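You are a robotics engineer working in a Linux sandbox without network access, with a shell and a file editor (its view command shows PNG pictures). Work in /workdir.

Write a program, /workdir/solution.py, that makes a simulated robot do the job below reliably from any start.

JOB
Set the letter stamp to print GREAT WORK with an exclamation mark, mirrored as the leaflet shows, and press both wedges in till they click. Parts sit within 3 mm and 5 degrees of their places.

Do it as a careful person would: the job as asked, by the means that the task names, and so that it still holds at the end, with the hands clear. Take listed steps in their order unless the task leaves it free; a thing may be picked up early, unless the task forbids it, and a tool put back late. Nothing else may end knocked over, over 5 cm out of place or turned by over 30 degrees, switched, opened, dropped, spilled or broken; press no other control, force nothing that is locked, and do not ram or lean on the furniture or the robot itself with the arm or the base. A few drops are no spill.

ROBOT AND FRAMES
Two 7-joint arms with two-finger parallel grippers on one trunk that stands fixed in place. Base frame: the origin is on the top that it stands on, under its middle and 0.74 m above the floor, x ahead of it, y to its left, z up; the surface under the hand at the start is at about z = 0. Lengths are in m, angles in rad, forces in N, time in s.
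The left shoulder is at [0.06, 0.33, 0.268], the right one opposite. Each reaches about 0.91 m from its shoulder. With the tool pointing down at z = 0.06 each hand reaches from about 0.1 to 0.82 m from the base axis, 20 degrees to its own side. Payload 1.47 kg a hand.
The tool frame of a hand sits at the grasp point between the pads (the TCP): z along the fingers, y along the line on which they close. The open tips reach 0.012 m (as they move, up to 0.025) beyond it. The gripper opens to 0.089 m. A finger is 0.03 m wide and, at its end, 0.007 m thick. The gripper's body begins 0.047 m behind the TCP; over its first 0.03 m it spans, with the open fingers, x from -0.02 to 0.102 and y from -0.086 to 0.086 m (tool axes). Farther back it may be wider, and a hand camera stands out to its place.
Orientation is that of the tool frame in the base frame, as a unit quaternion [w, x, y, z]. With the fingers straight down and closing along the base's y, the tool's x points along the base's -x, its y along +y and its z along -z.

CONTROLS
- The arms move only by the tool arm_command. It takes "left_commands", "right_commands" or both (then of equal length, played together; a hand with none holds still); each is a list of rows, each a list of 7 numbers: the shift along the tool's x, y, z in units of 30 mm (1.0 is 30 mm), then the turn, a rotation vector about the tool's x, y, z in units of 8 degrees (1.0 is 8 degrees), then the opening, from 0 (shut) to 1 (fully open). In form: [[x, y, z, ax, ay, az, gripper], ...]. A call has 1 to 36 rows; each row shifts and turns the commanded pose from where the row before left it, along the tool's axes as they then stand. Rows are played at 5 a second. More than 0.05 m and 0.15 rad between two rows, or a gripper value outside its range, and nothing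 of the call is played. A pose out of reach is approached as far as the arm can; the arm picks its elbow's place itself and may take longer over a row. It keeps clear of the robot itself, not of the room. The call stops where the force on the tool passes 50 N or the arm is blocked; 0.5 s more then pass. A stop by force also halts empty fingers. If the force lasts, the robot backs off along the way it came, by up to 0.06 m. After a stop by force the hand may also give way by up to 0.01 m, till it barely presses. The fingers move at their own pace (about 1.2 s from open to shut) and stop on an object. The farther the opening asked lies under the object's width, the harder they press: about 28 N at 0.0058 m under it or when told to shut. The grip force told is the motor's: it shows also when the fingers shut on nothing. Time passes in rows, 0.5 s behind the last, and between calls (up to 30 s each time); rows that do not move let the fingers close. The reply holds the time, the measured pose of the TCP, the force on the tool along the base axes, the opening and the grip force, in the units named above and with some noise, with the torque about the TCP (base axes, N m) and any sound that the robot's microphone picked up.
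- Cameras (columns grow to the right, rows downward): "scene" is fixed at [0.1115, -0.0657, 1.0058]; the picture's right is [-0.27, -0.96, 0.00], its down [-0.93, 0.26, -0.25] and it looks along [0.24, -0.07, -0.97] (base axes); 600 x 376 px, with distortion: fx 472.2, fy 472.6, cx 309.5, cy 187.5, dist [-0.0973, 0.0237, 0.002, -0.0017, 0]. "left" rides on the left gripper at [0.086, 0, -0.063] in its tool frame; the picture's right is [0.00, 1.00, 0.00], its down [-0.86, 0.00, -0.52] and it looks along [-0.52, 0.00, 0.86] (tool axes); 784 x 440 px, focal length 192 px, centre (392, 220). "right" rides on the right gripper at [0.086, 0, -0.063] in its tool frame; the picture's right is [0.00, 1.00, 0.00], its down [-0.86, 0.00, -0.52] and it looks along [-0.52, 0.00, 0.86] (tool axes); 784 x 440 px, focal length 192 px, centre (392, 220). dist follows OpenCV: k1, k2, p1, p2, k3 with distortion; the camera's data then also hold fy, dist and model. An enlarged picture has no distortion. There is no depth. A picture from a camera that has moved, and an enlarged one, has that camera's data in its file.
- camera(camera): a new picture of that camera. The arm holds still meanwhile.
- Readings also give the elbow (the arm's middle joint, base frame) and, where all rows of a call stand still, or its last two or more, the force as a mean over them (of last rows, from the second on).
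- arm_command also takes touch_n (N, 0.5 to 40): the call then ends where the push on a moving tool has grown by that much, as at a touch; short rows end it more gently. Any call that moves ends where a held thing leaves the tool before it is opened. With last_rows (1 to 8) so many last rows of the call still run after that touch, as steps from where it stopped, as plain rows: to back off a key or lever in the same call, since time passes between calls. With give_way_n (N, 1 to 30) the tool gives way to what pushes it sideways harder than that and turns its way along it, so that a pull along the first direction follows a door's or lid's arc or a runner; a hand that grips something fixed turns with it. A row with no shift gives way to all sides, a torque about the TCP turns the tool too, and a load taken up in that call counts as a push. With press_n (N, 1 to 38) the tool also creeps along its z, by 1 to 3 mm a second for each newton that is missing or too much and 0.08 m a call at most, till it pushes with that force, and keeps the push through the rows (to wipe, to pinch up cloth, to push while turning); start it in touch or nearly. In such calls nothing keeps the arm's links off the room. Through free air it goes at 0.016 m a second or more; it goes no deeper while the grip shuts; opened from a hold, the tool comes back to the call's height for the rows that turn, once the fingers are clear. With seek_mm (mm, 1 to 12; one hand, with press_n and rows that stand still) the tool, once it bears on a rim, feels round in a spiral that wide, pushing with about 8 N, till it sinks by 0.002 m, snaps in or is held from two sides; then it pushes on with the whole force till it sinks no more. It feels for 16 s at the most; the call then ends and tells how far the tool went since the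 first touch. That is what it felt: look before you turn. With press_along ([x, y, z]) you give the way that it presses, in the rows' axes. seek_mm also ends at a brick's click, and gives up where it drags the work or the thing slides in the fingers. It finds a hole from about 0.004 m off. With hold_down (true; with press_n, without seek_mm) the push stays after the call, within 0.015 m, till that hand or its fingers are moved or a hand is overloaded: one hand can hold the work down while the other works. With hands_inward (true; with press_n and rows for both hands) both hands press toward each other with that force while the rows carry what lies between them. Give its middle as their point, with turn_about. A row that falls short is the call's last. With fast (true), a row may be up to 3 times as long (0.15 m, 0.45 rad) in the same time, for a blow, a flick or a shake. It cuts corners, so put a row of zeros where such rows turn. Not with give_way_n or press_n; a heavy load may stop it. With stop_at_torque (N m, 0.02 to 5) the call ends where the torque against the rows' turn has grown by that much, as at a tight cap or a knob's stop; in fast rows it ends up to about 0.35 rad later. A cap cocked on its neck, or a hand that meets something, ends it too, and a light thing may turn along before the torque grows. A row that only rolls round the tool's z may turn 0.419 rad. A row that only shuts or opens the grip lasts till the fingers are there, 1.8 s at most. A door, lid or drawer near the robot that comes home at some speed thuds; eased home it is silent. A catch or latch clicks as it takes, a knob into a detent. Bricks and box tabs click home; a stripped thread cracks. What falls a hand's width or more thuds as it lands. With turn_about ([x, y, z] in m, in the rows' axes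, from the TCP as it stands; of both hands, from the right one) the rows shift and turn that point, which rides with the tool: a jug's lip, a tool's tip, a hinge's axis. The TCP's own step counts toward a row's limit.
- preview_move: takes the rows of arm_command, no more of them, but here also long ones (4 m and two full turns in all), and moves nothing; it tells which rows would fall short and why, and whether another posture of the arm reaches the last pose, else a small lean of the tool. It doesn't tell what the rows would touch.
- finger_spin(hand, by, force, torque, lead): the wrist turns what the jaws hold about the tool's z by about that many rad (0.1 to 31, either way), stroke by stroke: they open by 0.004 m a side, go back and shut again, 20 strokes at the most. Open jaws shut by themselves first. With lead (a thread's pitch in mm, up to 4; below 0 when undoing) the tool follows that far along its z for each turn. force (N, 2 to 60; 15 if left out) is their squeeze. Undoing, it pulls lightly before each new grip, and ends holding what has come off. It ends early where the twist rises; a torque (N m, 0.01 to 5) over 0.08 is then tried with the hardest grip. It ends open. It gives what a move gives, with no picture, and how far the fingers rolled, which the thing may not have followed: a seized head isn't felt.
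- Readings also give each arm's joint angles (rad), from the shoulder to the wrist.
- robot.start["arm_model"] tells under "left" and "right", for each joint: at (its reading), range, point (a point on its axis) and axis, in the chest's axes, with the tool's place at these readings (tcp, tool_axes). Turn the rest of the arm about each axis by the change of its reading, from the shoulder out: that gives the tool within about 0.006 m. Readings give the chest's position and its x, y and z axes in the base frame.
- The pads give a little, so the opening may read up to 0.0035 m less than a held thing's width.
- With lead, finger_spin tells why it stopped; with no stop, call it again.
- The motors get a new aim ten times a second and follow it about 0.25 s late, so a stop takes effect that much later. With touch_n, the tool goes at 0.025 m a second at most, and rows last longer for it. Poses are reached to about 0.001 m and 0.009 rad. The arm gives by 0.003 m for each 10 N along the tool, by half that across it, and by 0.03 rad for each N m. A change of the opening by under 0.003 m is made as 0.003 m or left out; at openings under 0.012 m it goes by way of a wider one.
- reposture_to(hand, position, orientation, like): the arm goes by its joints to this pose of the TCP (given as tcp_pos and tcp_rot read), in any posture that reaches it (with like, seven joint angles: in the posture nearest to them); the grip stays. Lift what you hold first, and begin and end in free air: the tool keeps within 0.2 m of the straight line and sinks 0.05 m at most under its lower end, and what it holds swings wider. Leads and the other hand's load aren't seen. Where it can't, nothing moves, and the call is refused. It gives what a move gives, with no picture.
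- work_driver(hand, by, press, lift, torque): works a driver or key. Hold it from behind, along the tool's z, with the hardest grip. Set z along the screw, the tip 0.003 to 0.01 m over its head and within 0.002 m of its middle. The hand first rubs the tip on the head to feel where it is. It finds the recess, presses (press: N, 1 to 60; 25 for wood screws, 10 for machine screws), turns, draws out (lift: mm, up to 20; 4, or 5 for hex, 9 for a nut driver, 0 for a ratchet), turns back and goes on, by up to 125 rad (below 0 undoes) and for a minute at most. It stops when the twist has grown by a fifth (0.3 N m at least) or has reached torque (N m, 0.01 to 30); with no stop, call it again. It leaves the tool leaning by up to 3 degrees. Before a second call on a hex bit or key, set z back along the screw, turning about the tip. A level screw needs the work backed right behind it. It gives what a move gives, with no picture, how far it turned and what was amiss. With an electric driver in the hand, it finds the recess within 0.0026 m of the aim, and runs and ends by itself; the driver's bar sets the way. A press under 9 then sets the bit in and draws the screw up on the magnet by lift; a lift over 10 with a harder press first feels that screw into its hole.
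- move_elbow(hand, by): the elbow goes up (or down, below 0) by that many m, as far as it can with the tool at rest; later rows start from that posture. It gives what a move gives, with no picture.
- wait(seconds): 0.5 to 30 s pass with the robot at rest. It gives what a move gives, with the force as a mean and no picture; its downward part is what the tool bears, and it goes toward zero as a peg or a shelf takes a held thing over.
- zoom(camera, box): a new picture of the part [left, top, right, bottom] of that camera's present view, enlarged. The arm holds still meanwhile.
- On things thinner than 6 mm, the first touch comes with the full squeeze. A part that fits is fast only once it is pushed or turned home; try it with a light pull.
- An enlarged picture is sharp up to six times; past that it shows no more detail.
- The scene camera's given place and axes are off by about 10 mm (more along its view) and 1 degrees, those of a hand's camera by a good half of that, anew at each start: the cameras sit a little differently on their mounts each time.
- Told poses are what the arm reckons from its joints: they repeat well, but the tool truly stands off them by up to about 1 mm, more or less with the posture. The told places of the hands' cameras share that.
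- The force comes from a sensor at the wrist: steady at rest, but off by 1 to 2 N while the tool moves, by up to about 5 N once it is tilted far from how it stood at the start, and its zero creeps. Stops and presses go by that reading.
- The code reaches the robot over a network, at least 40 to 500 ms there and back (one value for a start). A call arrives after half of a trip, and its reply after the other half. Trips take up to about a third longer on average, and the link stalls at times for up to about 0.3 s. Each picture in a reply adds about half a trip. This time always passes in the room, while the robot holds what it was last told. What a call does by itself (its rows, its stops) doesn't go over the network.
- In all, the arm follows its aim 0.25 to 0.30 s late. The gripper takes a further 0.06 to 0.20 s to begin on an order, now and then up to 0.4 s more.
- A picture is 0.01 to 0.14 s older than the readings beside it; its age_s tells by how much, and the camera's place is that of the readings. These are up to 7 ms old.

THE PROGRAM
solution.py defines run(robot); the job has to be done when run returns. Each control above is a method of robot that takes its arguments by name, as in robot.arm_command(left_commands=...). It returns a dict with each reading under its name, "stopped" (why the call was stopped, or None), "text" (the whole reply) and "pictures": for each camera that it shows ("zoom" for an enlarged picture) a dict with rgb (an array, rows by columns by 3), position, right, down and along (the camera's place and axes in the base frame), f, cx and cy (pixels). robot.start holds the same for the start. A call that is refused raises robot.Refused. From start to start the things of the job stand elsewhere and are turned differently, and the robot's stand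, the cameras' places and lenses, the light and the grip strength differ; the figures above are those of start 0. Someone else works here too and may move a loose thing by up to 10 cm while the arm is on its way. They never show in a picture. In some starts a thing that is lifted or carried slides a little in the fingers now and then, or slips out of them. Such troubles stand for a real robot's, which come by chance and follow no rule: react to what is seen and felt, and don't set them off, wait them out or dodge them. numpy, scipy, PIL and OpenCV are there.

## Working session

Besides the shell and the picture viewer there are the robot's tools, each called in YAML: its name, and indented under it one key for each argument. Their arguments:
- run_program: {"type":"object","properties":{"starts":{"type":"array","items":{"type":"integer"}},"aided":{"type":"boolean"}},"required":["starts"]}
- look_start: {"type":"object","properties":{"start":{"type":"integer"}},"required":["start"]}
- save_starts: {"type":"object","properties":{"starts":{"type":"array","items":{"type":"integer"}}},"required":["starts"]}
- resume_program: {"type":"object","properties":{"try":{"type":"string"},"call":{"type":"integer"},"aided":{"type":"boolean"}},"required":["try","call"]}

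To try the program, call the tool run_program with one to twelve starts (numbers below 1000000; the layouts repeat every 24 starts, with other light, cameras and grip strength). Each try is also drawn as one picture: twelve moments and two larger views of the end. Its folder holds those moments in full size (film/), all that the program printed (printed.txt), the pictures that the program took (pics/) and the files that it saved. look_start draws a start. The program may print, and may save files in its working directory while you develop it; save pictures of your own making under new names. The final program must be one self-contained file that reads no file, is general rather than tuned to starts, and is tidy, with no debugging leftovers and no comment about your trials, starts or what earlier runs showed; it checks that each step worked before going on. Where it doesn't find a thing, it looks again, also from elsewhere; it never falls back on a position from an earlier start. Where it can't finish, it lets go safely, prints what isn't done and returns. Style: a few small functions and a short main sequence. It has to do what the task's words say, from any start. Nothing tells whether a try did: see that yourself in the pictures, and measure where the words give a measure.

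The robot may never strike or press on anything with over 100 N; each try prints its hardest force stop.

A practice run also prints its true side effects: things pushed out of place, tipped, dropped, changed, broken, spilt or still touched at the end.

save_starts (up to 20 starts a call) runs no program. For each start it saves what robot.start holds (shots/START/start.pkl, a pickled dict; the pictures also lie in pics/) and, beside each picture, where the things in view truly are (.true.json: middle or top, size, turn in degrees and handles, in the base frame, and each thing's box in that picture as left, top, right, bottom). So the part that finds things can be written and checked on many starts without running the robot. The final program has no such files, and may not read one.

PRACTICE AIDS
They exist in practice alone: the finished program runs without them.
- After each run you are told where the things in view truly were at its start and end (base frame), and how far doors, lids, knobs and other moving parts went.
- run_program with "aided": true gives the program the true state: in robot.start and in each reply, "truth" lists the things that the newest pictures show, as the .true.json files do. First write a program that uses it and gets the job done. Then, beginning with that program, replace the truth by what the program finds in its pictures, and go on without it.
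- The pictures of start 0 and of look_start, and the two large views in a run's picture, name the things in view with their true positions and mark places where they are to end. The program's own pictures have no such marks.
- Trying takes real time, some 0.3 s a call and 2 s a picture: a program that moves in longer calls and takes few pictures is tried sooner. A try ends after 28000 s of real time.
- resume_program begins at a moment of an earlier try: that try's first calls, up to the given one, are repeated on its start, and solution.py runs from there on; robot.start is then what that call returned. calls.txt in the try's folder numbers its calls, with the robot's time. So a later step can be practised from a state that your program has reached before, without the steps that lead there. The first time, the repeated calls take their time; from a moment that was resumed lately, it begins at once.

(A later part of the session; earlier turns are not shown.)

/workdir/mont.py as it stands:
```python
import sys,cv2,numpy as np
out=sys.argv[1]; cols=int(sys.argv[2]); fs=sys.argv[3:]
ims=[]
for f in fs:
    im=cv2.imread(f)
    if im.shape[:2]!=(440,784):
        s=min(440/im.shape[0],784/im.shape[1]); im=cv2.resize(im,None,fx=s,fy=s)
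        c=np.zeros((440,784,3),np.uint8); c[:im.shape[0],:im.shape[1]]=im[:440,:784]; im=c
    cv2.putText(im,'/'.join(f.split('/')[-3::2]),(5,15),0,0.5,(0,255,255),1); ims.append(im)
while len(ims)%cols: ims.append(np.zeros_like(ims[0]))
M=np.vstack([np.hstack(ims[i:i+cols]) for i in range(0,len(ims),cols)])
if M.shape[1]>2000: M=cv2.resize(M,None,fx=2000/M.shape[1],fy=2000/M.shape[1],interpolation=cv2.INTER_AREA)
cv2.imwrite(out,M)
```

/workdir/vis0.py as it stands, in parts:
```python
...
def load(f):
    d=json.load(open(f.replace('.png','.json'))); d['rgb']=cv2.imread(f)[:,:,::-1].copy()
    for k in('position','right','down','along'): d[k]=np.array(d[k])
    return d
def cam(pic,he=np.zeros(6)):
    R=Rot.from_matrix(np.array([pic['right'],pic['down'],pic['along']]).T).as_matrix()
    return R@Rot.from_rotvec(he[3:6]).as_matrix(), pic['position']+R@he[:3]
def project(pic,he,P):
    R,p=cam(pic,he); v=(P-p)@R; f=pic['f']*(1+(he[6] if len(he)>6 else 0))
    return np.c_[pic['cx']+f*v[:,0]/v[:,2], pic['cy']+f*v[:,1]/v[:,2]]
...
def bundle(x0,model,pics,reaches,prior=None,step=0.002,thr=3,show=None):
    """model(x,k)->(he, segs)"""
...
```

run_program:
  starts: [0]

```text
start 0: the program ran to its end; ended at 42 s after 44 calls; force stops 0; side effects: none; picture: runs/008_start0/film.png
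truly, at the start (base frame, m): line bar middle [0.452, 0.019, 0.007], turned 84.0 degrees; letter g block middle [0.476, -0.198, 0.014], turned -30.0 degrees; letter r block middle [0.128, -0.094, 0.014], turned -123.0 degrees; letter e block middle [0.278, -0.25, 0.014], turned -177.0 degrees; letter a block middle [0.411, -0.203, 0.014], turned 104.0 degrees; letter t block middle [0.245, 0.053, 0.014], turned -126.0 degrees; letter w block middle [0.192, -0.191, 0.014], turned -43.0 degrees; letter o block middle [0.229, -0.068, 0.014], turned -94.0 degrees; letter r block middle [0.212, -0.31, 0.014], turned 27.0 degrees; letter k block middle [0.402, -0.421, 0.014], turned 172.0 degrees; exclamation mark block middle [0.23, -0.014, 0.014], turned -63.0 degrees; locking wedge middle [0.35, 0.204, 0.007], turned 139.0 degrees; locking wedge middle [0.396, -0.34, 0.007], turned -130.0 degrees; letter stamp leaflet middle [0.614, -0.145, 0.133], turned -88.0 degrees; letter frame middle [0.335, -0.11, 0.012], turned -90.0 degrees; wooden grip middle [0.445, 0.305, 0.048], turned -90.0 degrees
truly, at the end (base frame, m): line bar middle [0.452, 0.019, 0.007], turned 84.0 degrees; letter g block middle [0.476, -0.198, 0.014], turned -30.0 degrees; letter r block middle [0.128, -0.094, 0.014], turned -123.0 degrees; letter e block middle [0.278, -0.25, 0.014], turned -177.0 degrees; letter a block middle [0.411, -0.203, 0.014], turned 104.0 degrees; letter t block middle [0.245, 0.053, 0.014], turned -126.0 degrees; letter w block middle [0.192, -0.191, 0.014], turned -43.0 degrees; letter o block middle [0.229, -0.068, 0.014], turned -94.0 degrees; letter r block middle [0.212, -0.31, 0.014], turned 27.0 degrees; letter k block middle [0.402, -0.421, 0.014],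 turned 172.0 degrees; exclamation mark block middle [0.23, -0.014, 0.014], turned -63.0 degrees; locking wedge middle [0.35, 0.204, 0.007], turned 139.0 degrees; locking wedge middle [0.396, -0.34, 0.007], turned -130.0 degrees; letter frame middle [0.335, -0.11, 0.012], turned -90.0 degrees; letter stamp leaflet middle [0.614, -0.145, 0.133], turned -88.0 degrees
arm would meet the robot's body; short by 0.055 m and 0.0 rad; no clear posture reaches the last pose from here; it does with the tool turned by [0.0, -0.524, 0.0] rad about the base axes)
90 0.3 -0.06 right hand would fall short: row 2 (row 2: the arm would meet the robot's body; short by 0.011 m and 0.0 rad; no clear posture reaches the last pose from here; it does with the tool turned by [-0.192, 0.192, 0.0] rad about the base axes)
90 0.3 0 right hand would fall short: row 2 (row 2: the arm would meet the robot's body; short by 0.074 m and 0.0 rad; no clear posture reaches the last pose from here)
90 0.3 0.06 right hand would fall short: row 2 (row 2: the arm would meet the robot's body; short by 0.016 m and 0.0 rad; no clear posture reaches the last pose from here; it does with the tool turned by [-0.192, 0.192, 0.0] rad about the base axes)
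right go [ 0.3  -0.1   0.33] -> [ 0.3  -0.1   0.33] err 0.34 None [0.1, 0.2, 0.0] 0.036 [0.96, -0.503, -0.152, 2.213, -0.075, 1.426, 0.833] t 30.0
 [-1.487, -0.599, -0.059, 2.227, -0.035, 1.517, 0.037] [[-1.53 -0.6  -0.03  2.23 -0.02  1.51  0.02]]
 [0.483, -0.374, 0.155, 2.114, 0.056, 1.4, 0.62] [[ 0.5  -0.37  0.14  2.11  0.05  1.4   0.62]]
left go [ 0.38 -0.1   0.3 ] -> [ 0.38 -0.1   0.3 ] err 0.27 None [-0.8, 0.6, -0.4] 0.0888 [0.513, 0.0, 0.585, 1.957, -0.571, 1.004, 1.372] t 39.3
left go [ 0.3 -0.3  0.2] -> [ 0.3 -0.3  0.2] err 0.4 None [0.2, 0.2, 0.2] 0.0888 [0.915, 0.881, 0.609, 0.927, -0.466, 1.449, 1.389] t 41.5
[0.2, -0.3, 0.04] left hand would fall short: row 1 (row 1: the arm would meet the other arm; short by 0.081 m and 0.0 rad; no clear posture reaches the last pose from here; it does with the tool turned by [-0.192, 0.192, 0.0] rad about the base axes)
[0.15, -0.22, 0.04] left hand would fall short: row 1 (row 1: the arm would meet the other arm; short by 0.13 m and 0.0 rad; no clear posture reaches the last pose from here; it does with the tool turned by [-0.192, -0.192, 0.0] rad about the base axes)
[0.05, -0.18, 0.04] left hand would fall short: row 1 (row 1: the arm would meet the other arm; short by 0.262 m and 0.0 rad; no clear posture reaches the last pose from here; it does with the tool turned by [-0.192, -0.192, 0.0] rad about the base axes)
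[0.24, -0.36, 0.04] left hand would fall short: row 1 (row 1: the arm would meet the other arm; short by 0.034 m and 0.0 rad; no clear posture reaches the last pose from here; it does with the tool turned by [-0.262, 0.0, 0.0] rad about the base axes)
```

```bash
cd /workdir; cat runs/008_start0/printed.txt | cut -c1-220 | head -22;  python3 mont.py v/a.png 2 $(ls runs/008_start0/pics/*.png | tail -n +4)
```

```text
 [-1.473, -0.607, -0.07, 2.234, -0.038, 1.511, 0.045] [[-1.53 -0.6  -0.03  2.23 -0.02  1.51  0.02]]
 [0.965, -0.475, 0.007, 2.283, 0.003, 1.337, 0.967] [[ 0.99 -0.48 -0.01  2.29 -0.01  1.33  0.98]]
right go [ 0.22 -0.    0.15] -> [0.22 0.   0.15] err 0.47 None [-0.1, 0.2, 0.2] 0.0888 [0.997, -0.089, -0.035, 2.368, 0.314, 1.082, 0.789] t 9.0
right go [ 0.25 -0.1   0.15] -> [ 0.25 -0.1   0.15] err 0.41 None [0.0, 0.2, 0.4] 0.0888 [0.908, -0.499, -0.031, 2.747, -0.012, 0.887, 0.892] t 10.6
right go [ 0.15 -0.13  0.15] -> [ 0.15 -0.13  0.15] err 0.26 None [0.3, 0.0, -0.1] 0.0888 [0.902, -0.915, 0.255, 2.96, 0.23, 1.089, 1.649] t 12.3
right go [ 0.05 -0.13  0.15] -> [ 0.08 -0.13  0.15] err 16.63 None [0.2, 0.4, 0.2] 0.0888 [1.049, -1.464, 0.405, 3.159, 0.565, 1.264, 2.306] t 14.2
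right go [ 0.2  -0.1   0.15] -> [ 0.2  -0.1   0.15] err 0.26 None [-0.2, 0.5, 0.1] 0.0888 [0.963, -0.628, 0.061, 2.827, 0.045, 0.941, 0.983] t 17.3
right go [0.25 0.   0.15] -> [ 0.25 -0.    0.15] err 0.34 None [0.1, 0.1, 0.2] 0.036 [0.935, -0.192, 0.108, 2.485, 0.033, 0.843, 1.023] t 19.6
right go [ 0.25 -0.    0.15] -> [ 0.25 -0.    0.15] err 0.56 None [0.0, 0.3, 0.0] 0.036 [0.935, -0.187, 0.115, 2.48, 0.019, 0.852, 1.038] t 20.5
180 0.04 -0.06 right hand would fall short: row 2 (row 2: the arm would meet the robot's body; short by 0.106 m and 0.0 rad; no clear posture reaches the last pose from here)
180 0.04 0 right hand would fall short: row 2 (row 2: the arm would meet the robot's body; short by 0.119 m and 0.0 rad; no clear posture reaches the last pose from here)
180 0.04 0.06 right hand would fall short: row 2 (row 2: the arm would meet the robot's body; short by 0.106 m and 0.0 rad; no clear posture reaches the last pose from here)
180 0.15 -0.06 right hand would fall short: row 2 (row 2: the arm would meet the robot's body; short by 0.054 m and 0.0 rad; no clear posture reaches the last pose from here; it does with the tool turned by [0.192, -0.19
180 0.15 0 right hand would fall short: row 2 (row 2: the arm would meet the robot's body; short by 0.091 m and 0.0 rad; no clear posture reaches the last pose from here)
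180 0.15 0.06 right hand would fall short: row 2 (row 2: the arm would meet the robot's body; short by 0.054 m and 0.0 rad; no clear posture reaches the last pose from here; it does with the tool turned by [0.0, -0.524, 
180 0.3 -0.06 right hand would fall short: row 2 (row 2: the arm would meet the robot's body; short by 0.013 m and 0.0 rad; no clear posture reaches the last pose from here; it does with the tool turned by [0.192, 0.192,
180 0.3 0 right hand would fall short: row 2 (row 2: the arm would meet the robot's body; short by 0.051 m and 0.0 rad; no clear posture reaches the last pose from here)
180 0.3 0.06 right hand would fall short: row 2 (row 2: the arm would meet the robot's body; short by 0.016 m and 0.0 rad; no clear posture reaches the last pose from here; it does with the tool turned by [-0.192, 0.192,
right go [ 0.25 -0.    0.15] -> [ 0.25 -0.    0.15] err 0.08 None [0.2, 0.3, 0.1] 0.036 [0.75, -0.199, 0.293, 2.484, 0.075, 0.85, 2.562] t 25.3
90 0.04 -0.06 right hand would fall short: row 2 (row 2: the arm would meet the robot's body; short by 0.104 m and 0.0 rad; no clear posture reaches the last pose from here)
90 0.04 0 right hand would fall short: row 2 (row 2: the arm would meet the robot's body; short by 0.151 m and 0.0 rad; no clear posture reaches the last pose from here)
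90 0.04 0.06 right hand would fall short: row 2 (row 2: the arm would meet the robot's body; short by 0.106 m and 0.0 rad; no clear posture reaches the last pose from here)
```

View /workdir/v/a.png

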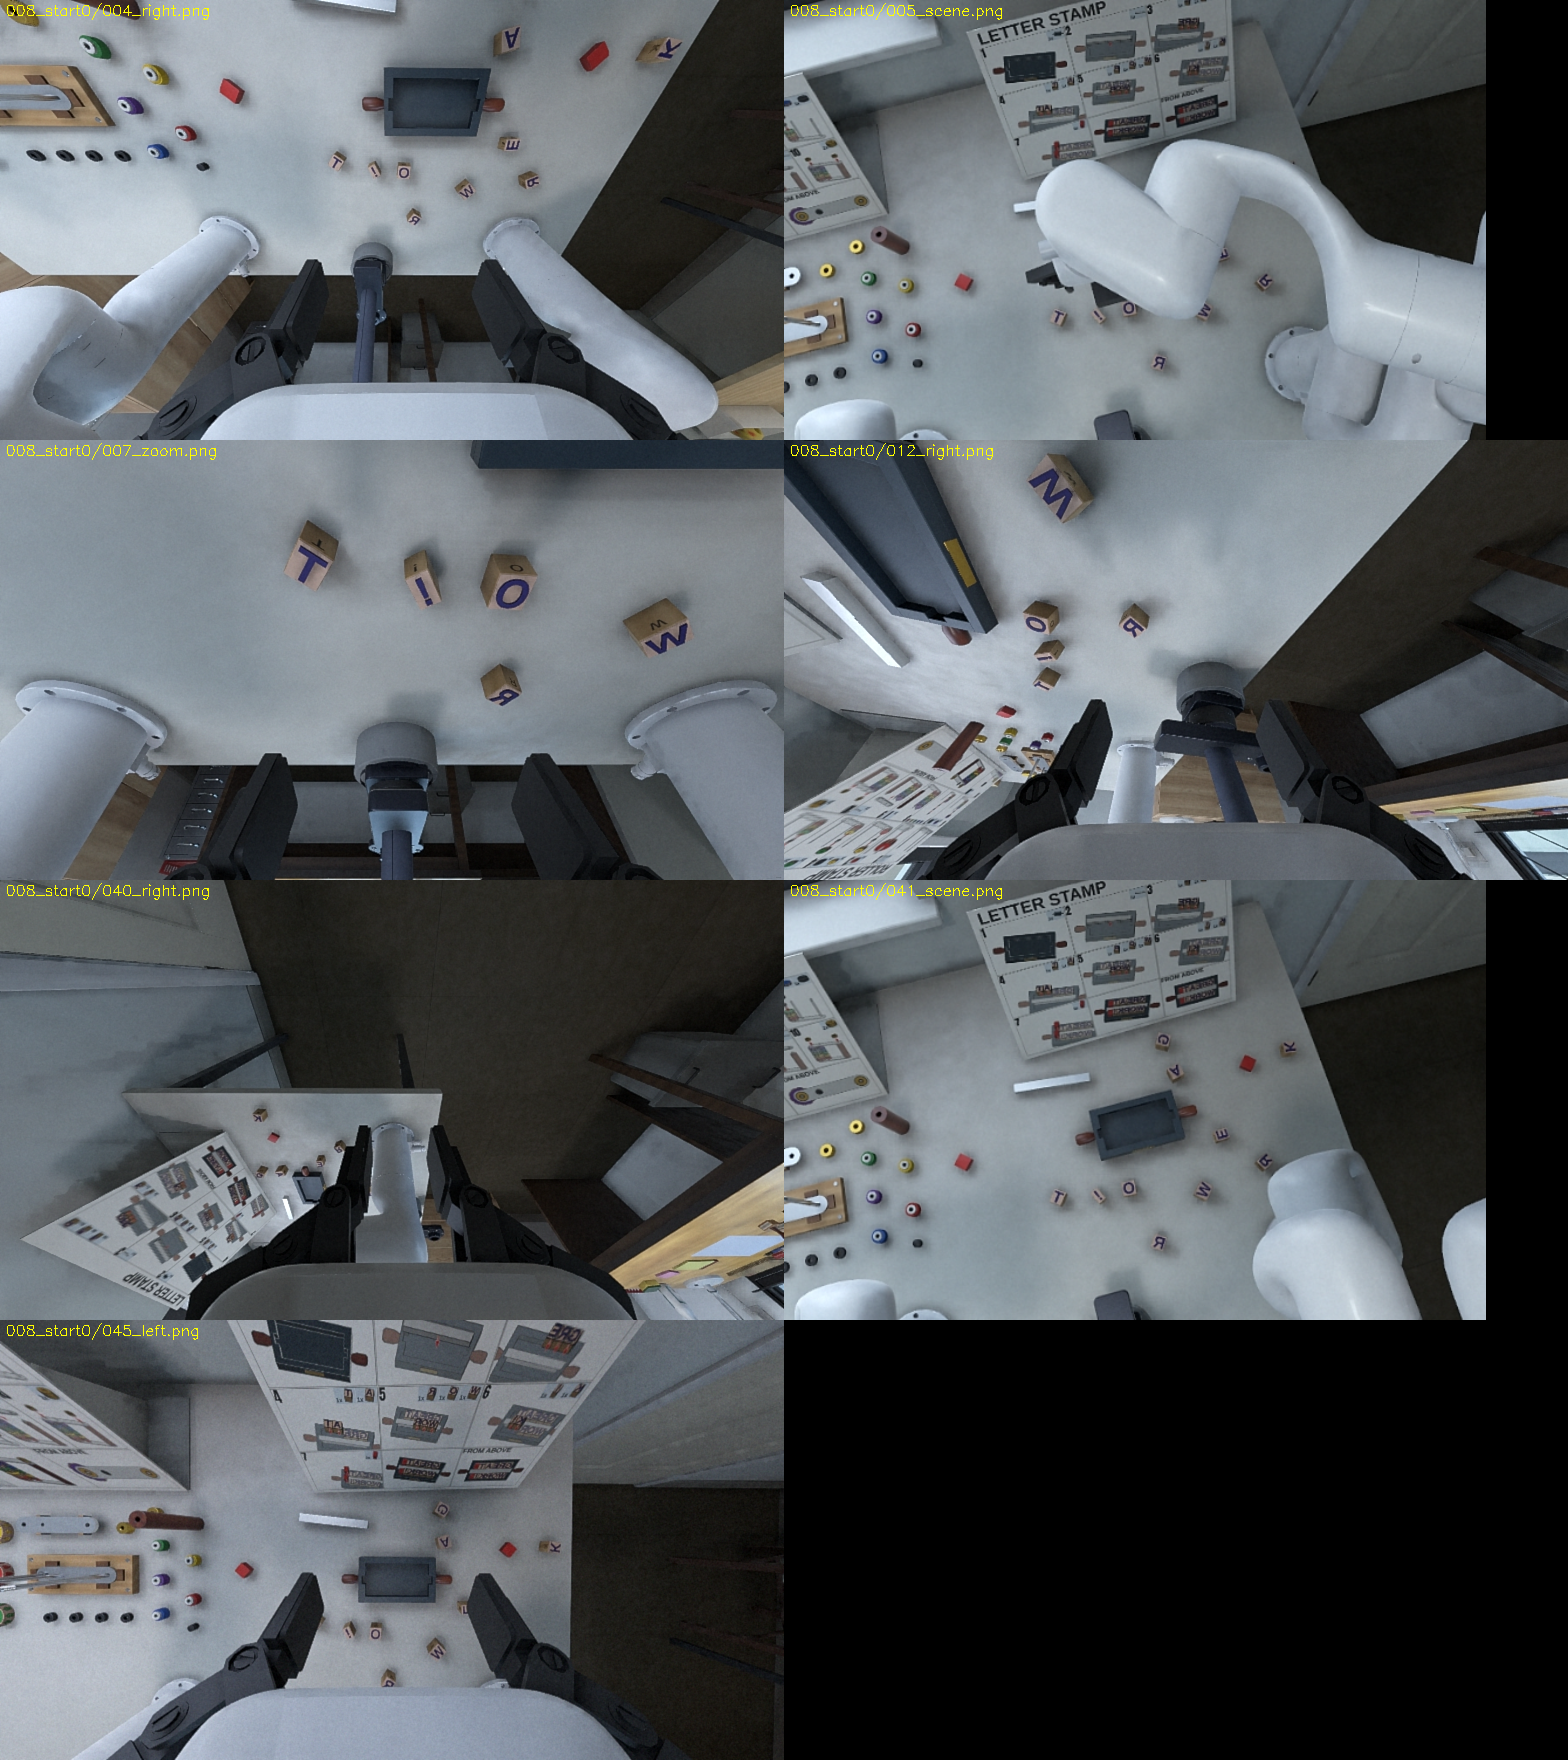

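```bash
cd /workdir; ls -la --time-style=full-iso runs/006_start0/ | head; ls -la --time-style=full-iso runs/006_start0/pics | sed -n '4p;$p'; cat > t6.py <<'E'
from vis0 import *
np.set_printoptions(precision=2,suppress=True,linewidth=200)
he0=np.array([-5.573,0.632,-5.091,-5.025,2.872,0.947,0])/1000
def prism(o,z0,z1):
    o=np.array(o); n=len(o); E=[]
    N=[np.array([o[(i+1)%n][1]-o[i][1],o[i][0]-o[(i+1)%n][0],0]) for i in range(n)]
    for i in range(n):
        a,b=o[i],o[(i+1)%n]
        E+=[(np.r_[a,z1],np.r_[b,z1],N[i],np.array([0,0,1.])),(np.r_[a,z0],np.r_[b,z0],N[i],np.array([0,0,-1.])),(np.r_[a,z0],np.r_[a,z1],N[i],N[i-1])]
    return E
def chroma(p):
    r=p['rgb'].astype(np.float32); p=dict(p); p['rgb']=np.dstack([r[...,0]-r[...,1]+100]*3); return p
def run(pics,edges,M,x0,mode,show,reaches):
    def model(x,k,xs):
        he=he0.copy()
        if k: he[:2]+=x[-2:]
        T=lambda x:(Rot.from_euler('z',x[2]).as_matrix()@M,np.array([x[0],x[1],x[3]/2]))
        R,t=T(x); Rs,ts=T(xs); eye=(cam(pics[k],he0)[1]-ts)@Rs
        S=[]
        for (a,b,_,_),(a_,_,n1,n2) in zip(edges(x),edges(xs)):
            f=[(eye-a_)@n1>0,(eye-a_)@n2>0]
            if (f[0]!=f[1]) or (mode and f[0]): S.append((R@a+t,R@b+t))
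        return he,S
    x=bundle(x0,model,pics,reaches,step=0.001,show=show,prior=lambda x:x[-2:]*200); print(x*1000)
def wedge(x):
    t,d,h,tip,ch=x[3:8]
    return prism([(tip/2,-h/2),(t/2,-h/2+ch),(t/2,h/2),(-t/2,h/2),(-t/2,-h/2+ch),(-tip/2,-h/2)],-d/2,d/2)
M=np.array([[0,1,0],[0,0,1],[1,0,0.]])
for pics,c in(([load('runs/004_start0/pics/%03d_zoom.png'%i) for i in(29,33)],(0.396,-0.34,50)),([load('runs/006_start0/pics/%03d_zoom.png'%i) for i in(102,99)],(0.35,0.204,-41)),([load('runs/006_start0/pics/%03d_zoom.png'%i) for i in(102,99)],(0.35,0.204,139))):
    run([chroma(p) for p in pics],wedge,M,np.r_[c[:2],np.radians(c[2]),0.014,0.0236,0.024,0.010,0.007,0,0],0,'v/w',[2,1,0.5,0.3])
def bar(x): return prism([(x[4]/2,x[5]/2),(-x[4]/2,x[5]/2),(-x[4]/2,-x[5]/2),(x[4]/2,-x[5]/2)],-x[3]/2,x[3]/2)
run([load('runs/006_start0/pics/%03d_zoom.png'%i) for i in(25,27)],bar,np.eye(3),np.r_[0.452,0.019,np.radians(84),0.014,0.139,0.016,0,0],1,'v/bar',[2,1,0.7,0.5])
# leaflet
pics=[load('runs/002_start0/pics/003_right.png'),load('runs/002_start0/pics/004_zoom.png'),load('runs/004_start0/pics/003_right.png'),load('runs/004_start0/pics/004_zoom.png'),load('runs/004_start0/pics/007_zoom.png'),load('runs/006_start0/pics/025_zoom.png'),load('runs/006_start0/pics/005_zoom.png')]
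def sheet(x):
    R=(Rot.from_euler('z',x[3])*Rot.from_euler('x',x[4])).as_matrix()
    return R,x[:3]
def model(x,k,xs):
    R,t=sheet(x); C=[R@np.array([u*x[5]/2,v*x[6],0])+t for u,v in((1,0),(1,1),(-1,1),(-1,0))]
    return he0,[(C[i],C[i-1]) for i in range(4)]
x=bundle(np.r_[0.519,-0.148,0.002,np.radians(-88),np.radians(63),0.42,0.297],model,pics,[10,6,3,2],step=0.004,show='v/l'); print(x*1000,np.degrees(x[3:5]))
R,t=sheet(x)
u,v=np.meshgrid(np.arange(-215,215,.33),np.arange(302,-5,-.33)); P=np.c_[u.ravel(),v.ravel(),0*u.ravel()]/1000@R.T+t
ims=[]
for p in(pics[0],load('runs/002_start0/pics/006_zoom.png')):
    uv=(project(p,he0,P)-.5).reshape(*u.shape,2).astype(np.float32); ims.append(cv2.remap(p['rgb'][:,:,::-1].copy(),uv[...,0],uv[...,1],cv2.INTER_CUBIC))
im=np.where(ims[1].max(2,keepdims=True)>0,ims[1],ims[0])
cv2.imwrite('v/a.png',np.clip(im*1.5,0,255).astype(np.uint8))
E
python3 t6.py
```

```text
total 1456
drwxr-xr-x 4 agent agent    4096 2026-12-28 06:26:24.711067350 +0000 .
drwxr-xr-x 9 agent agent    4096 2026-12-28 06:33:02.903084145 +0000 ..
-rw-r--r-- 1 agent agent    1615 1970-01-01 00:00:00.000000000 +0000 calls.txt
drwxr-xr-x 2 agent agent    4096 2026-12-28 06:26:24.639067347 +0000 film
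-rw-r--r-- 1 agent agent 1449776 1970-01-01 00:00:00.000000000 +0000 film.png
drwxr-xr-x 2 agent agent    4096 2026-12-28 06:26:11.038445862 +0000 pics
-rw-r--r-- 1 agent agent    8263 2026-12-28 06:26:09.339066702 +0000 printed.txt
-rw-r--r-- 1 agent agent    5684 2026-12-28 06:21:51.908003648 +0000 solution.py
-rw-r--r-- 1 agent agent    198 1970-01-01 00:00:00.000000000 +0000 000_left.json
-rw-r--r-- 1 agent agent 435043 1970-01-01 00:00:00.000000000 +0000 102_zoom.png
median res mm [0.019, 0.01]
[ 395.11 -339.69  865.64   13.32   23.29   23.23    8.54    7.09    0.38    0.42]
median res mm [0.009, 0.008]
[ 349.22  204.12 -715.1    13.13   23.37   23.27    8.26    6.89   -0.4    -0.07]
median res mm [0.01, 0.009]
[ 349.28  203.53 2426.61   11.91   23.55   22.9     9.84   -1.03    0.08    0.42]
median res mm [0.056, 0.044]
[ 451.76   20.07 1466.05   -1.59  148.97   16.92   -0.09   -4.61]
median res mm [0.194, 0.181, 0.136, 0.159, 0.111, 0.249, 0.367]
[  515.92  -148.75     6.24 -1542.22  1045.9    416.28   297.59] [-88.36  59.93]
```

View /workdir/v/a.png

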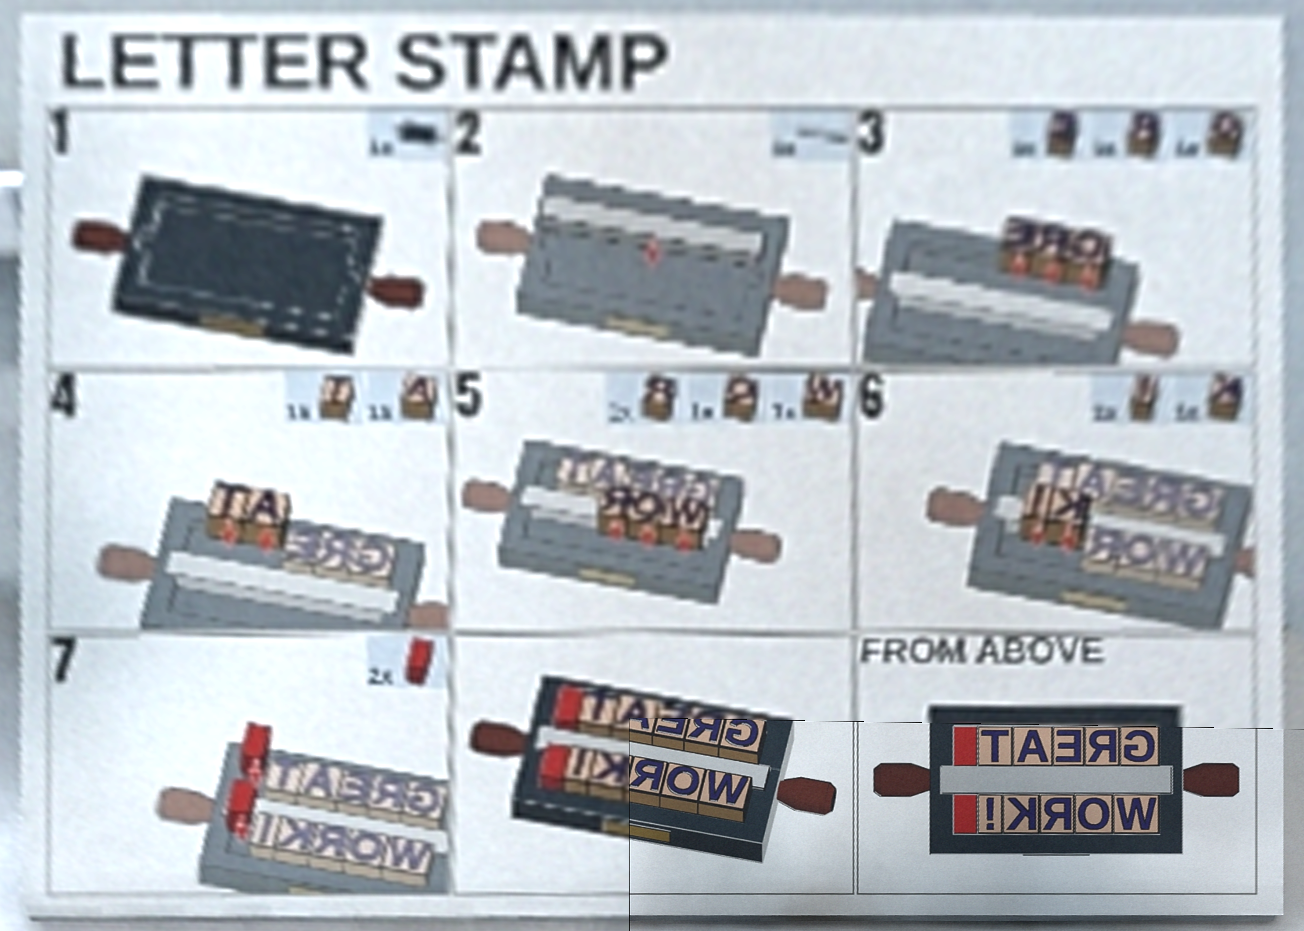

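```bash
cd /workdir; ls; cat lib0.py; cat kin.py; cat vis0.py; cat truth.py; cat mont.py
```

```text
glyph0.pkl
glyph1.pkl
he0.npy
kin.py
lib0.py
mont.py
pics
runs
shots
solution.py
start0
t1.py
t2.py
t3.py
t4.py
t5.py
t6.py
truth.py
v
vis0.py
import numpy as np, cv2, pickle
from scipy.spatial.transform import Rotation as Rot

def rotq(q): return Rot.from_quat([q[1],q[2],q[3],q[0]])
DOWN = Rot.from_matrix(np.diag([-1.,1,-1]))
def down(yaw=0, pitch=0):
    return Rot.from_euler('z',yaw,degrees=True)*Rot.from_euler('y',-pitch,degrees=True)*DOWN

class Arm:
    def __init__(s, robot, hand):
        s.r=robot; s.h=hand; s.upd(robot.start); s.g=1.0
    def upd(s,d):
        s.d=d; s.p=np.array(d[s.h+'_tcp_pos']); s.R=rotq(d[s.h+'_tcp_rot'])
    def rows(s,p,R,g,step=0.045,ang=0.14):
        p=np.array(p,float); rv=(s.R.inv()*R).as_rotvec()
        n=int(max(1,np.ceil(np.linalg.norm(p-s.p)/step),np.ceil(np.linalg.norm(rv)/ang)))
        rows=[]
        for i in range(n):
            Ri=s.R*Rot.from_rotvec(rv*i/n)
            rows.append(list(Ri.inv().apply((p-s.p)/n)/0.03)+list(np.degrees(rv/n)/8)+[g])
        return rows
    def go(s,p,R=None,g=None,step=0.045,extra=0,**k):
        if R is None: R=s.R
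        if g is not None: s.g=g
        rows=s.rows(p,R,s.g,step)+[[0]*6+[s.g]]*extra
        for i in range(0,len(rows),36):
            d=s.r.arm_command(**{s.h+'_commands':rows[i:i+36]},**k); s.upd(d)
        print(s.h,'go',np.round(p,4),'->',s.p,'err',np.round(np.degrees((s.R.inv()*R).magnitude()),2),d['stopped'],d[s.h+'_contact_force'],d[s.h+'_width'],d[s.h+'_joint angles'],'t',d['t'])
        return d

CAM=np.array([0.086,0,-0.063]); ALONG=np.array([-0.5173,0,0.8558])
def campose(target, dist, yaw, pitch):
    R=down(yaw,pitch)
    c=np.array(target)-dist*R.apply(ALONG)
    return c-R.apply(CAM), R
def proj(pic,P):
    v=np.array(P)-pic['position']; z=v@pic['along']
    return np.array([pic['cx']+pic['f']*(v@pic['right'])/z, pic['cy']+pic['f']*(v@pic['down'])/z])
def zoomat(robot,hand,P,k):
    pic=robot.camera(camera=hand)['pictures'][hand]
    u,v=proj(pic,P); w,h=392/k,220/k; u=np.clip(u,w,784-w); v=np.clip(v,h,440-h)
    return robot.zoom(camera=hand,box=[int(u-w),int(v-h),int(u+w),int(v+h)])['pictures']['zoom']
import numpy as np
from scipy.spatial.transform import Rotation as Rot
def skew(a): return np.array([[0,-a[2],a[1]],[a[2],0,-a[0]],[-a[1],a[0],0]])
class Chain:
    def __init__(s, start, hand):
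        m=start['arm_model'][hand]; o=np.array(start['chest position'])
        s.q0=np.array(m['at']); s.lo,s.hi=np.array(m['range']).T
        s.pt=np.array(m['point'])+o; s.ax=np.array(m['axis']); s.ax/=np.linalg.norm(s.ax,axis=1)[:,None]
        s.tcp=np.array(m['tcp'])+o; s.R0=Rot.from_matrix(np.array(m['tool_axes']).T).as_matrix()
        s.K=np.array([skew(a) for a in s.ax]); s.K2=s.K@s.K
    def fk(s,q):
        q=np.atleast_2d(q); n=len(q); R=np.tile(np.eye(3),(n,1,1)); t=np.zeros((n,3)); P=[];A=[]
        for i in range(7):
            P.append(R@s.pt[i]+t); A.append(R@s.ax[i]); d=(q[:,i]-s.q0[i])[:,None,None]
            R=R@(np.eye(3)+np.sin(d)*s.K[i]+(1-np.cos(d))*s.K2[i]); t=P[-1]-R@s.pt[i]
        return R@s.tcp+t, R@s.R0, np.stack(P,1), np.stack(A,1)
    def ik(s,p,R,q,it=60,margin=0.05):
        q=np.atleast_2d(q).copy()
        for _ in range(it):
            x,M,P,A=s.fk(q)
            e=np.concatenate([p-x,0.3*Rot.from_matrix(R@M.transpose(0,2,1)).as_rotvec()],1)
            J=np.concatenate([np.cross(A,x[:,None]-P),0.3*A],2).transpose(0,2,1)
            dq=(J.transpose(0,2,1)@np.linalg.solve(J@J.transpose(0,2,1)+1e-4*np.eye(6),e[...,None]))[...,0]
            q=np.clip(q+dq/np.maximum(1,np.abs(dq).max(1,keepdims=True)/0.4),s.lo+margin,s.hi-margin)
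        return q,np.linalg.norm(e,axis=1)<5e-4
import numpy as np, cv2, json, glob
from scipy.spatial.transform import Rotation as Rot
from scipy.optimize import least_squares
def load(f):
    d=json.load(open(f.replace('.png','.json'))); d['rgb']=cv2.imread(f)[:,:,::-1].copy()
    for k in('position','right','down','along'): d[k]=np.array(d[k])
    return d
def cam(pic,he=np.zeros(6)):
    R=Rot.from_matrix(np.array([pic['right'],pic['down'],pic['along']]).T).as_matrix()
    return R@Rot.from_rotvec(he[3:6]).as_matrix(), pic['position']+R@he[:3]
def project(pic,he,P):
    R,p=cam(pic,he); v=(P-p)@R; f=pic['f']*(1+(he[6] if len(he)>6 else 0))
    return np.c_[pic['cx']+f*v[:,0]/v[:,2], pic['cy']+f*v[:,1]/v[:,2]]
def rectify(pic,he,c,z,half,res,yaw=0):
    nx,ny=int(2*half[0]/res),int(2*half[1]/res)
    u,v=np.meshgrid((np.arange(nx)+.5)*res-half[0],half[1]-(np.arange(ny)+.5)*res)
    a=np.radians(yaw)
    P=np.c_[(c[0]+np.cos(a)*u-np.sin(a)*v).ravel(),(c[1]+np.sin(a)*u+np.cos(a)*v).ravel(),np.full(u.size,z)]
    uv=(project(pic,he,P)-.5).reshape(ny,nx,2).astype(np.float32)
    return cv2.remap(pic['rgb'],uv[...,0],uv[...,1],cv2.INTER_CUBIC)
def search(img,uv,n,reach):
    s=np.arange(-reach-2,reach+2.1,1.0); t=np.c_[-n[:,1],n[:,0]]
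    prof=0
    for k in(-2,0,2):
        m=(uv[:,None]+s[None,:,None]*n[:,None]+k*t[:,None]-.5).astype(np.float32)
        prof=prof+cv2.remap(img,m[...,0],m[...,1],cv2.INTER_LINEAR,borderMode=cv2.BORDER_REPLICATE)/3
    if prof.ndim==2: prof=prof[...,None]
    g=np.linalg.norm(prof[:,2:]-prof[:,:-2],axis=2); s=s[1:-1]
    k=np.argmax((g*np.exp(-.5*(s/reach)**2))[:,1:-1],1)+1; i=np.arange(len(k))
    a,b,c=g[i,k-1],g[i,k],g[i,k+1]
    ok=(b>=a)&(b>=c)
    return s[k]+np.clip(.5*(a-c)/np.minimum(a-2*b+c,-1e-6),-.5,.5),b*ok
def samples(segs,step=0.002,ns=None):
    P=[];T=[];I=[]
    for j,(a,b) in enumerate(segs):
        n=ns[j]; t=(np.arange(n)+1)/(n+1)
        P.append(a+t[:,None]*(b-a)); T.append(np.tile((b-a)/np.linalg.norm(b-a),(n,1))); I+= [j]*n
    return np.vstack(P),np.vstack(T),np.array(I)
def bundle(x0,model,pics,reaches,prior=None,step=0.002,thr=3,show=None):
    """model(x,k)->(he, segs)"""
    x=np.array(x0,float)
    imgs=[cv2.GaussianBlur(p['rgb'].astype(np.float32),(0,0),0.7) for p in pics]
    for reach in reaches:
        obs=[]; xs=x.copy()
        for k,p in enumerate(pics):
            he,segs=model(x,k,xs); ns=[max(1,int(np.linalg.norm(b-a)/step)) for a,b in segs]
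            P,T,I=samples(segs,ns=ns); uv=project(p,he,P); d=project(p,he,P+1e-4*T)-uv; d/=np.linalg.norm(d,axis=1)[:,None]; n=np.c_[-d[:,1],d[:,0]]
            mm=p['f']/np.linalg.norm(P-p['position'],axis=1).mean()/1000
            off,g=search(imgs[k],uv,n,max(2,int(reach*mm)))
            ok=(g>thr)&(uv>4).all(1)&(uv<[780,436]).all(1)
            obs.append((ns,ok,uv+off[:,None]*n,n,mm))
        def res(x,split=False):
            r=[]
            for k,(ns,ok,m,n,mm) in enumerate(obs):
                he,segs=model(x,k,xs); P=samples(segs,ns=ns)[0]
                r.append((((project(pics[k],he,P)-m)*n).sum(1)/mm)[ok])
            if split: return r
            if prior: r.append(prior(x))
            return np.concatenate(r)
        x=least_squares(res,x,loss='cauchy',f_scale=max(0.05,reach/6),x_scale=0.001,max_nfev=20).x
    print('median res mm',[round(float(np.median(np.abs(r))),3) for r in res(x,True)])
    if show:
        for k,p in enumerate(pics):
            im=np.clip(p['rgb'][:,:,::-1]*1.4,0,255).astype(np.uint8); he,segs=model(x,k,x)
            for q in project(p,he,samples(segs,ns=obs[k][0])[0]): cv2.circle(im,(int(q[0]),int(q[1])),0,(0,255,0))
            cv2.imwrite(f'{show}{k}.png',im)
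    return x
import json,pickle,numpy as np
def things(s):
    T={}
    for c in ('scene','left','right'):
        for t in json.load(open(f'/workdir/shots/{s}/pics/000_{c}.true.json'))['things']: T[(t['name'],tuple(t['centre']))]=t
    return list(T.values())
import sys,cv2,numpy as np
out=sys.argv[1]; cols=int(sys.argv[2]); fs=sys.argv[3:]
ims=[]
for f in fs:
    im=cv2.imread(f)
    if im.shape[:2]!=(440,784):
        s=min(440/im.shape[0],784/im.shape[1]); im=cv2.resize(im,None,fx=s,fy=s)
        c=np.zeros((440,784,3),np.uint8); c[:im.shape[0],:im.shape[1]]=im[:440,:784]; im=c
    cv2.putText(im,'/'.join(f.split('/')[-3::2]),(5,15),0,0.5,(0,255,255),1); ims.append(im)
while len(ims)%cols: ims.append(np.zeros_like(ims[0]))
M=np.vstack([np.hstack(ims[i:i+cols]) for i in range(0,len(ims),cols)])
if M.shape[1]>2000: M=cv2.resize(M,None,fx=2000/M.shape[1],fy=2000/M.shape[1],interpolation=cv2.INTER_AREA)
cv2.imwrite(out,M)
```

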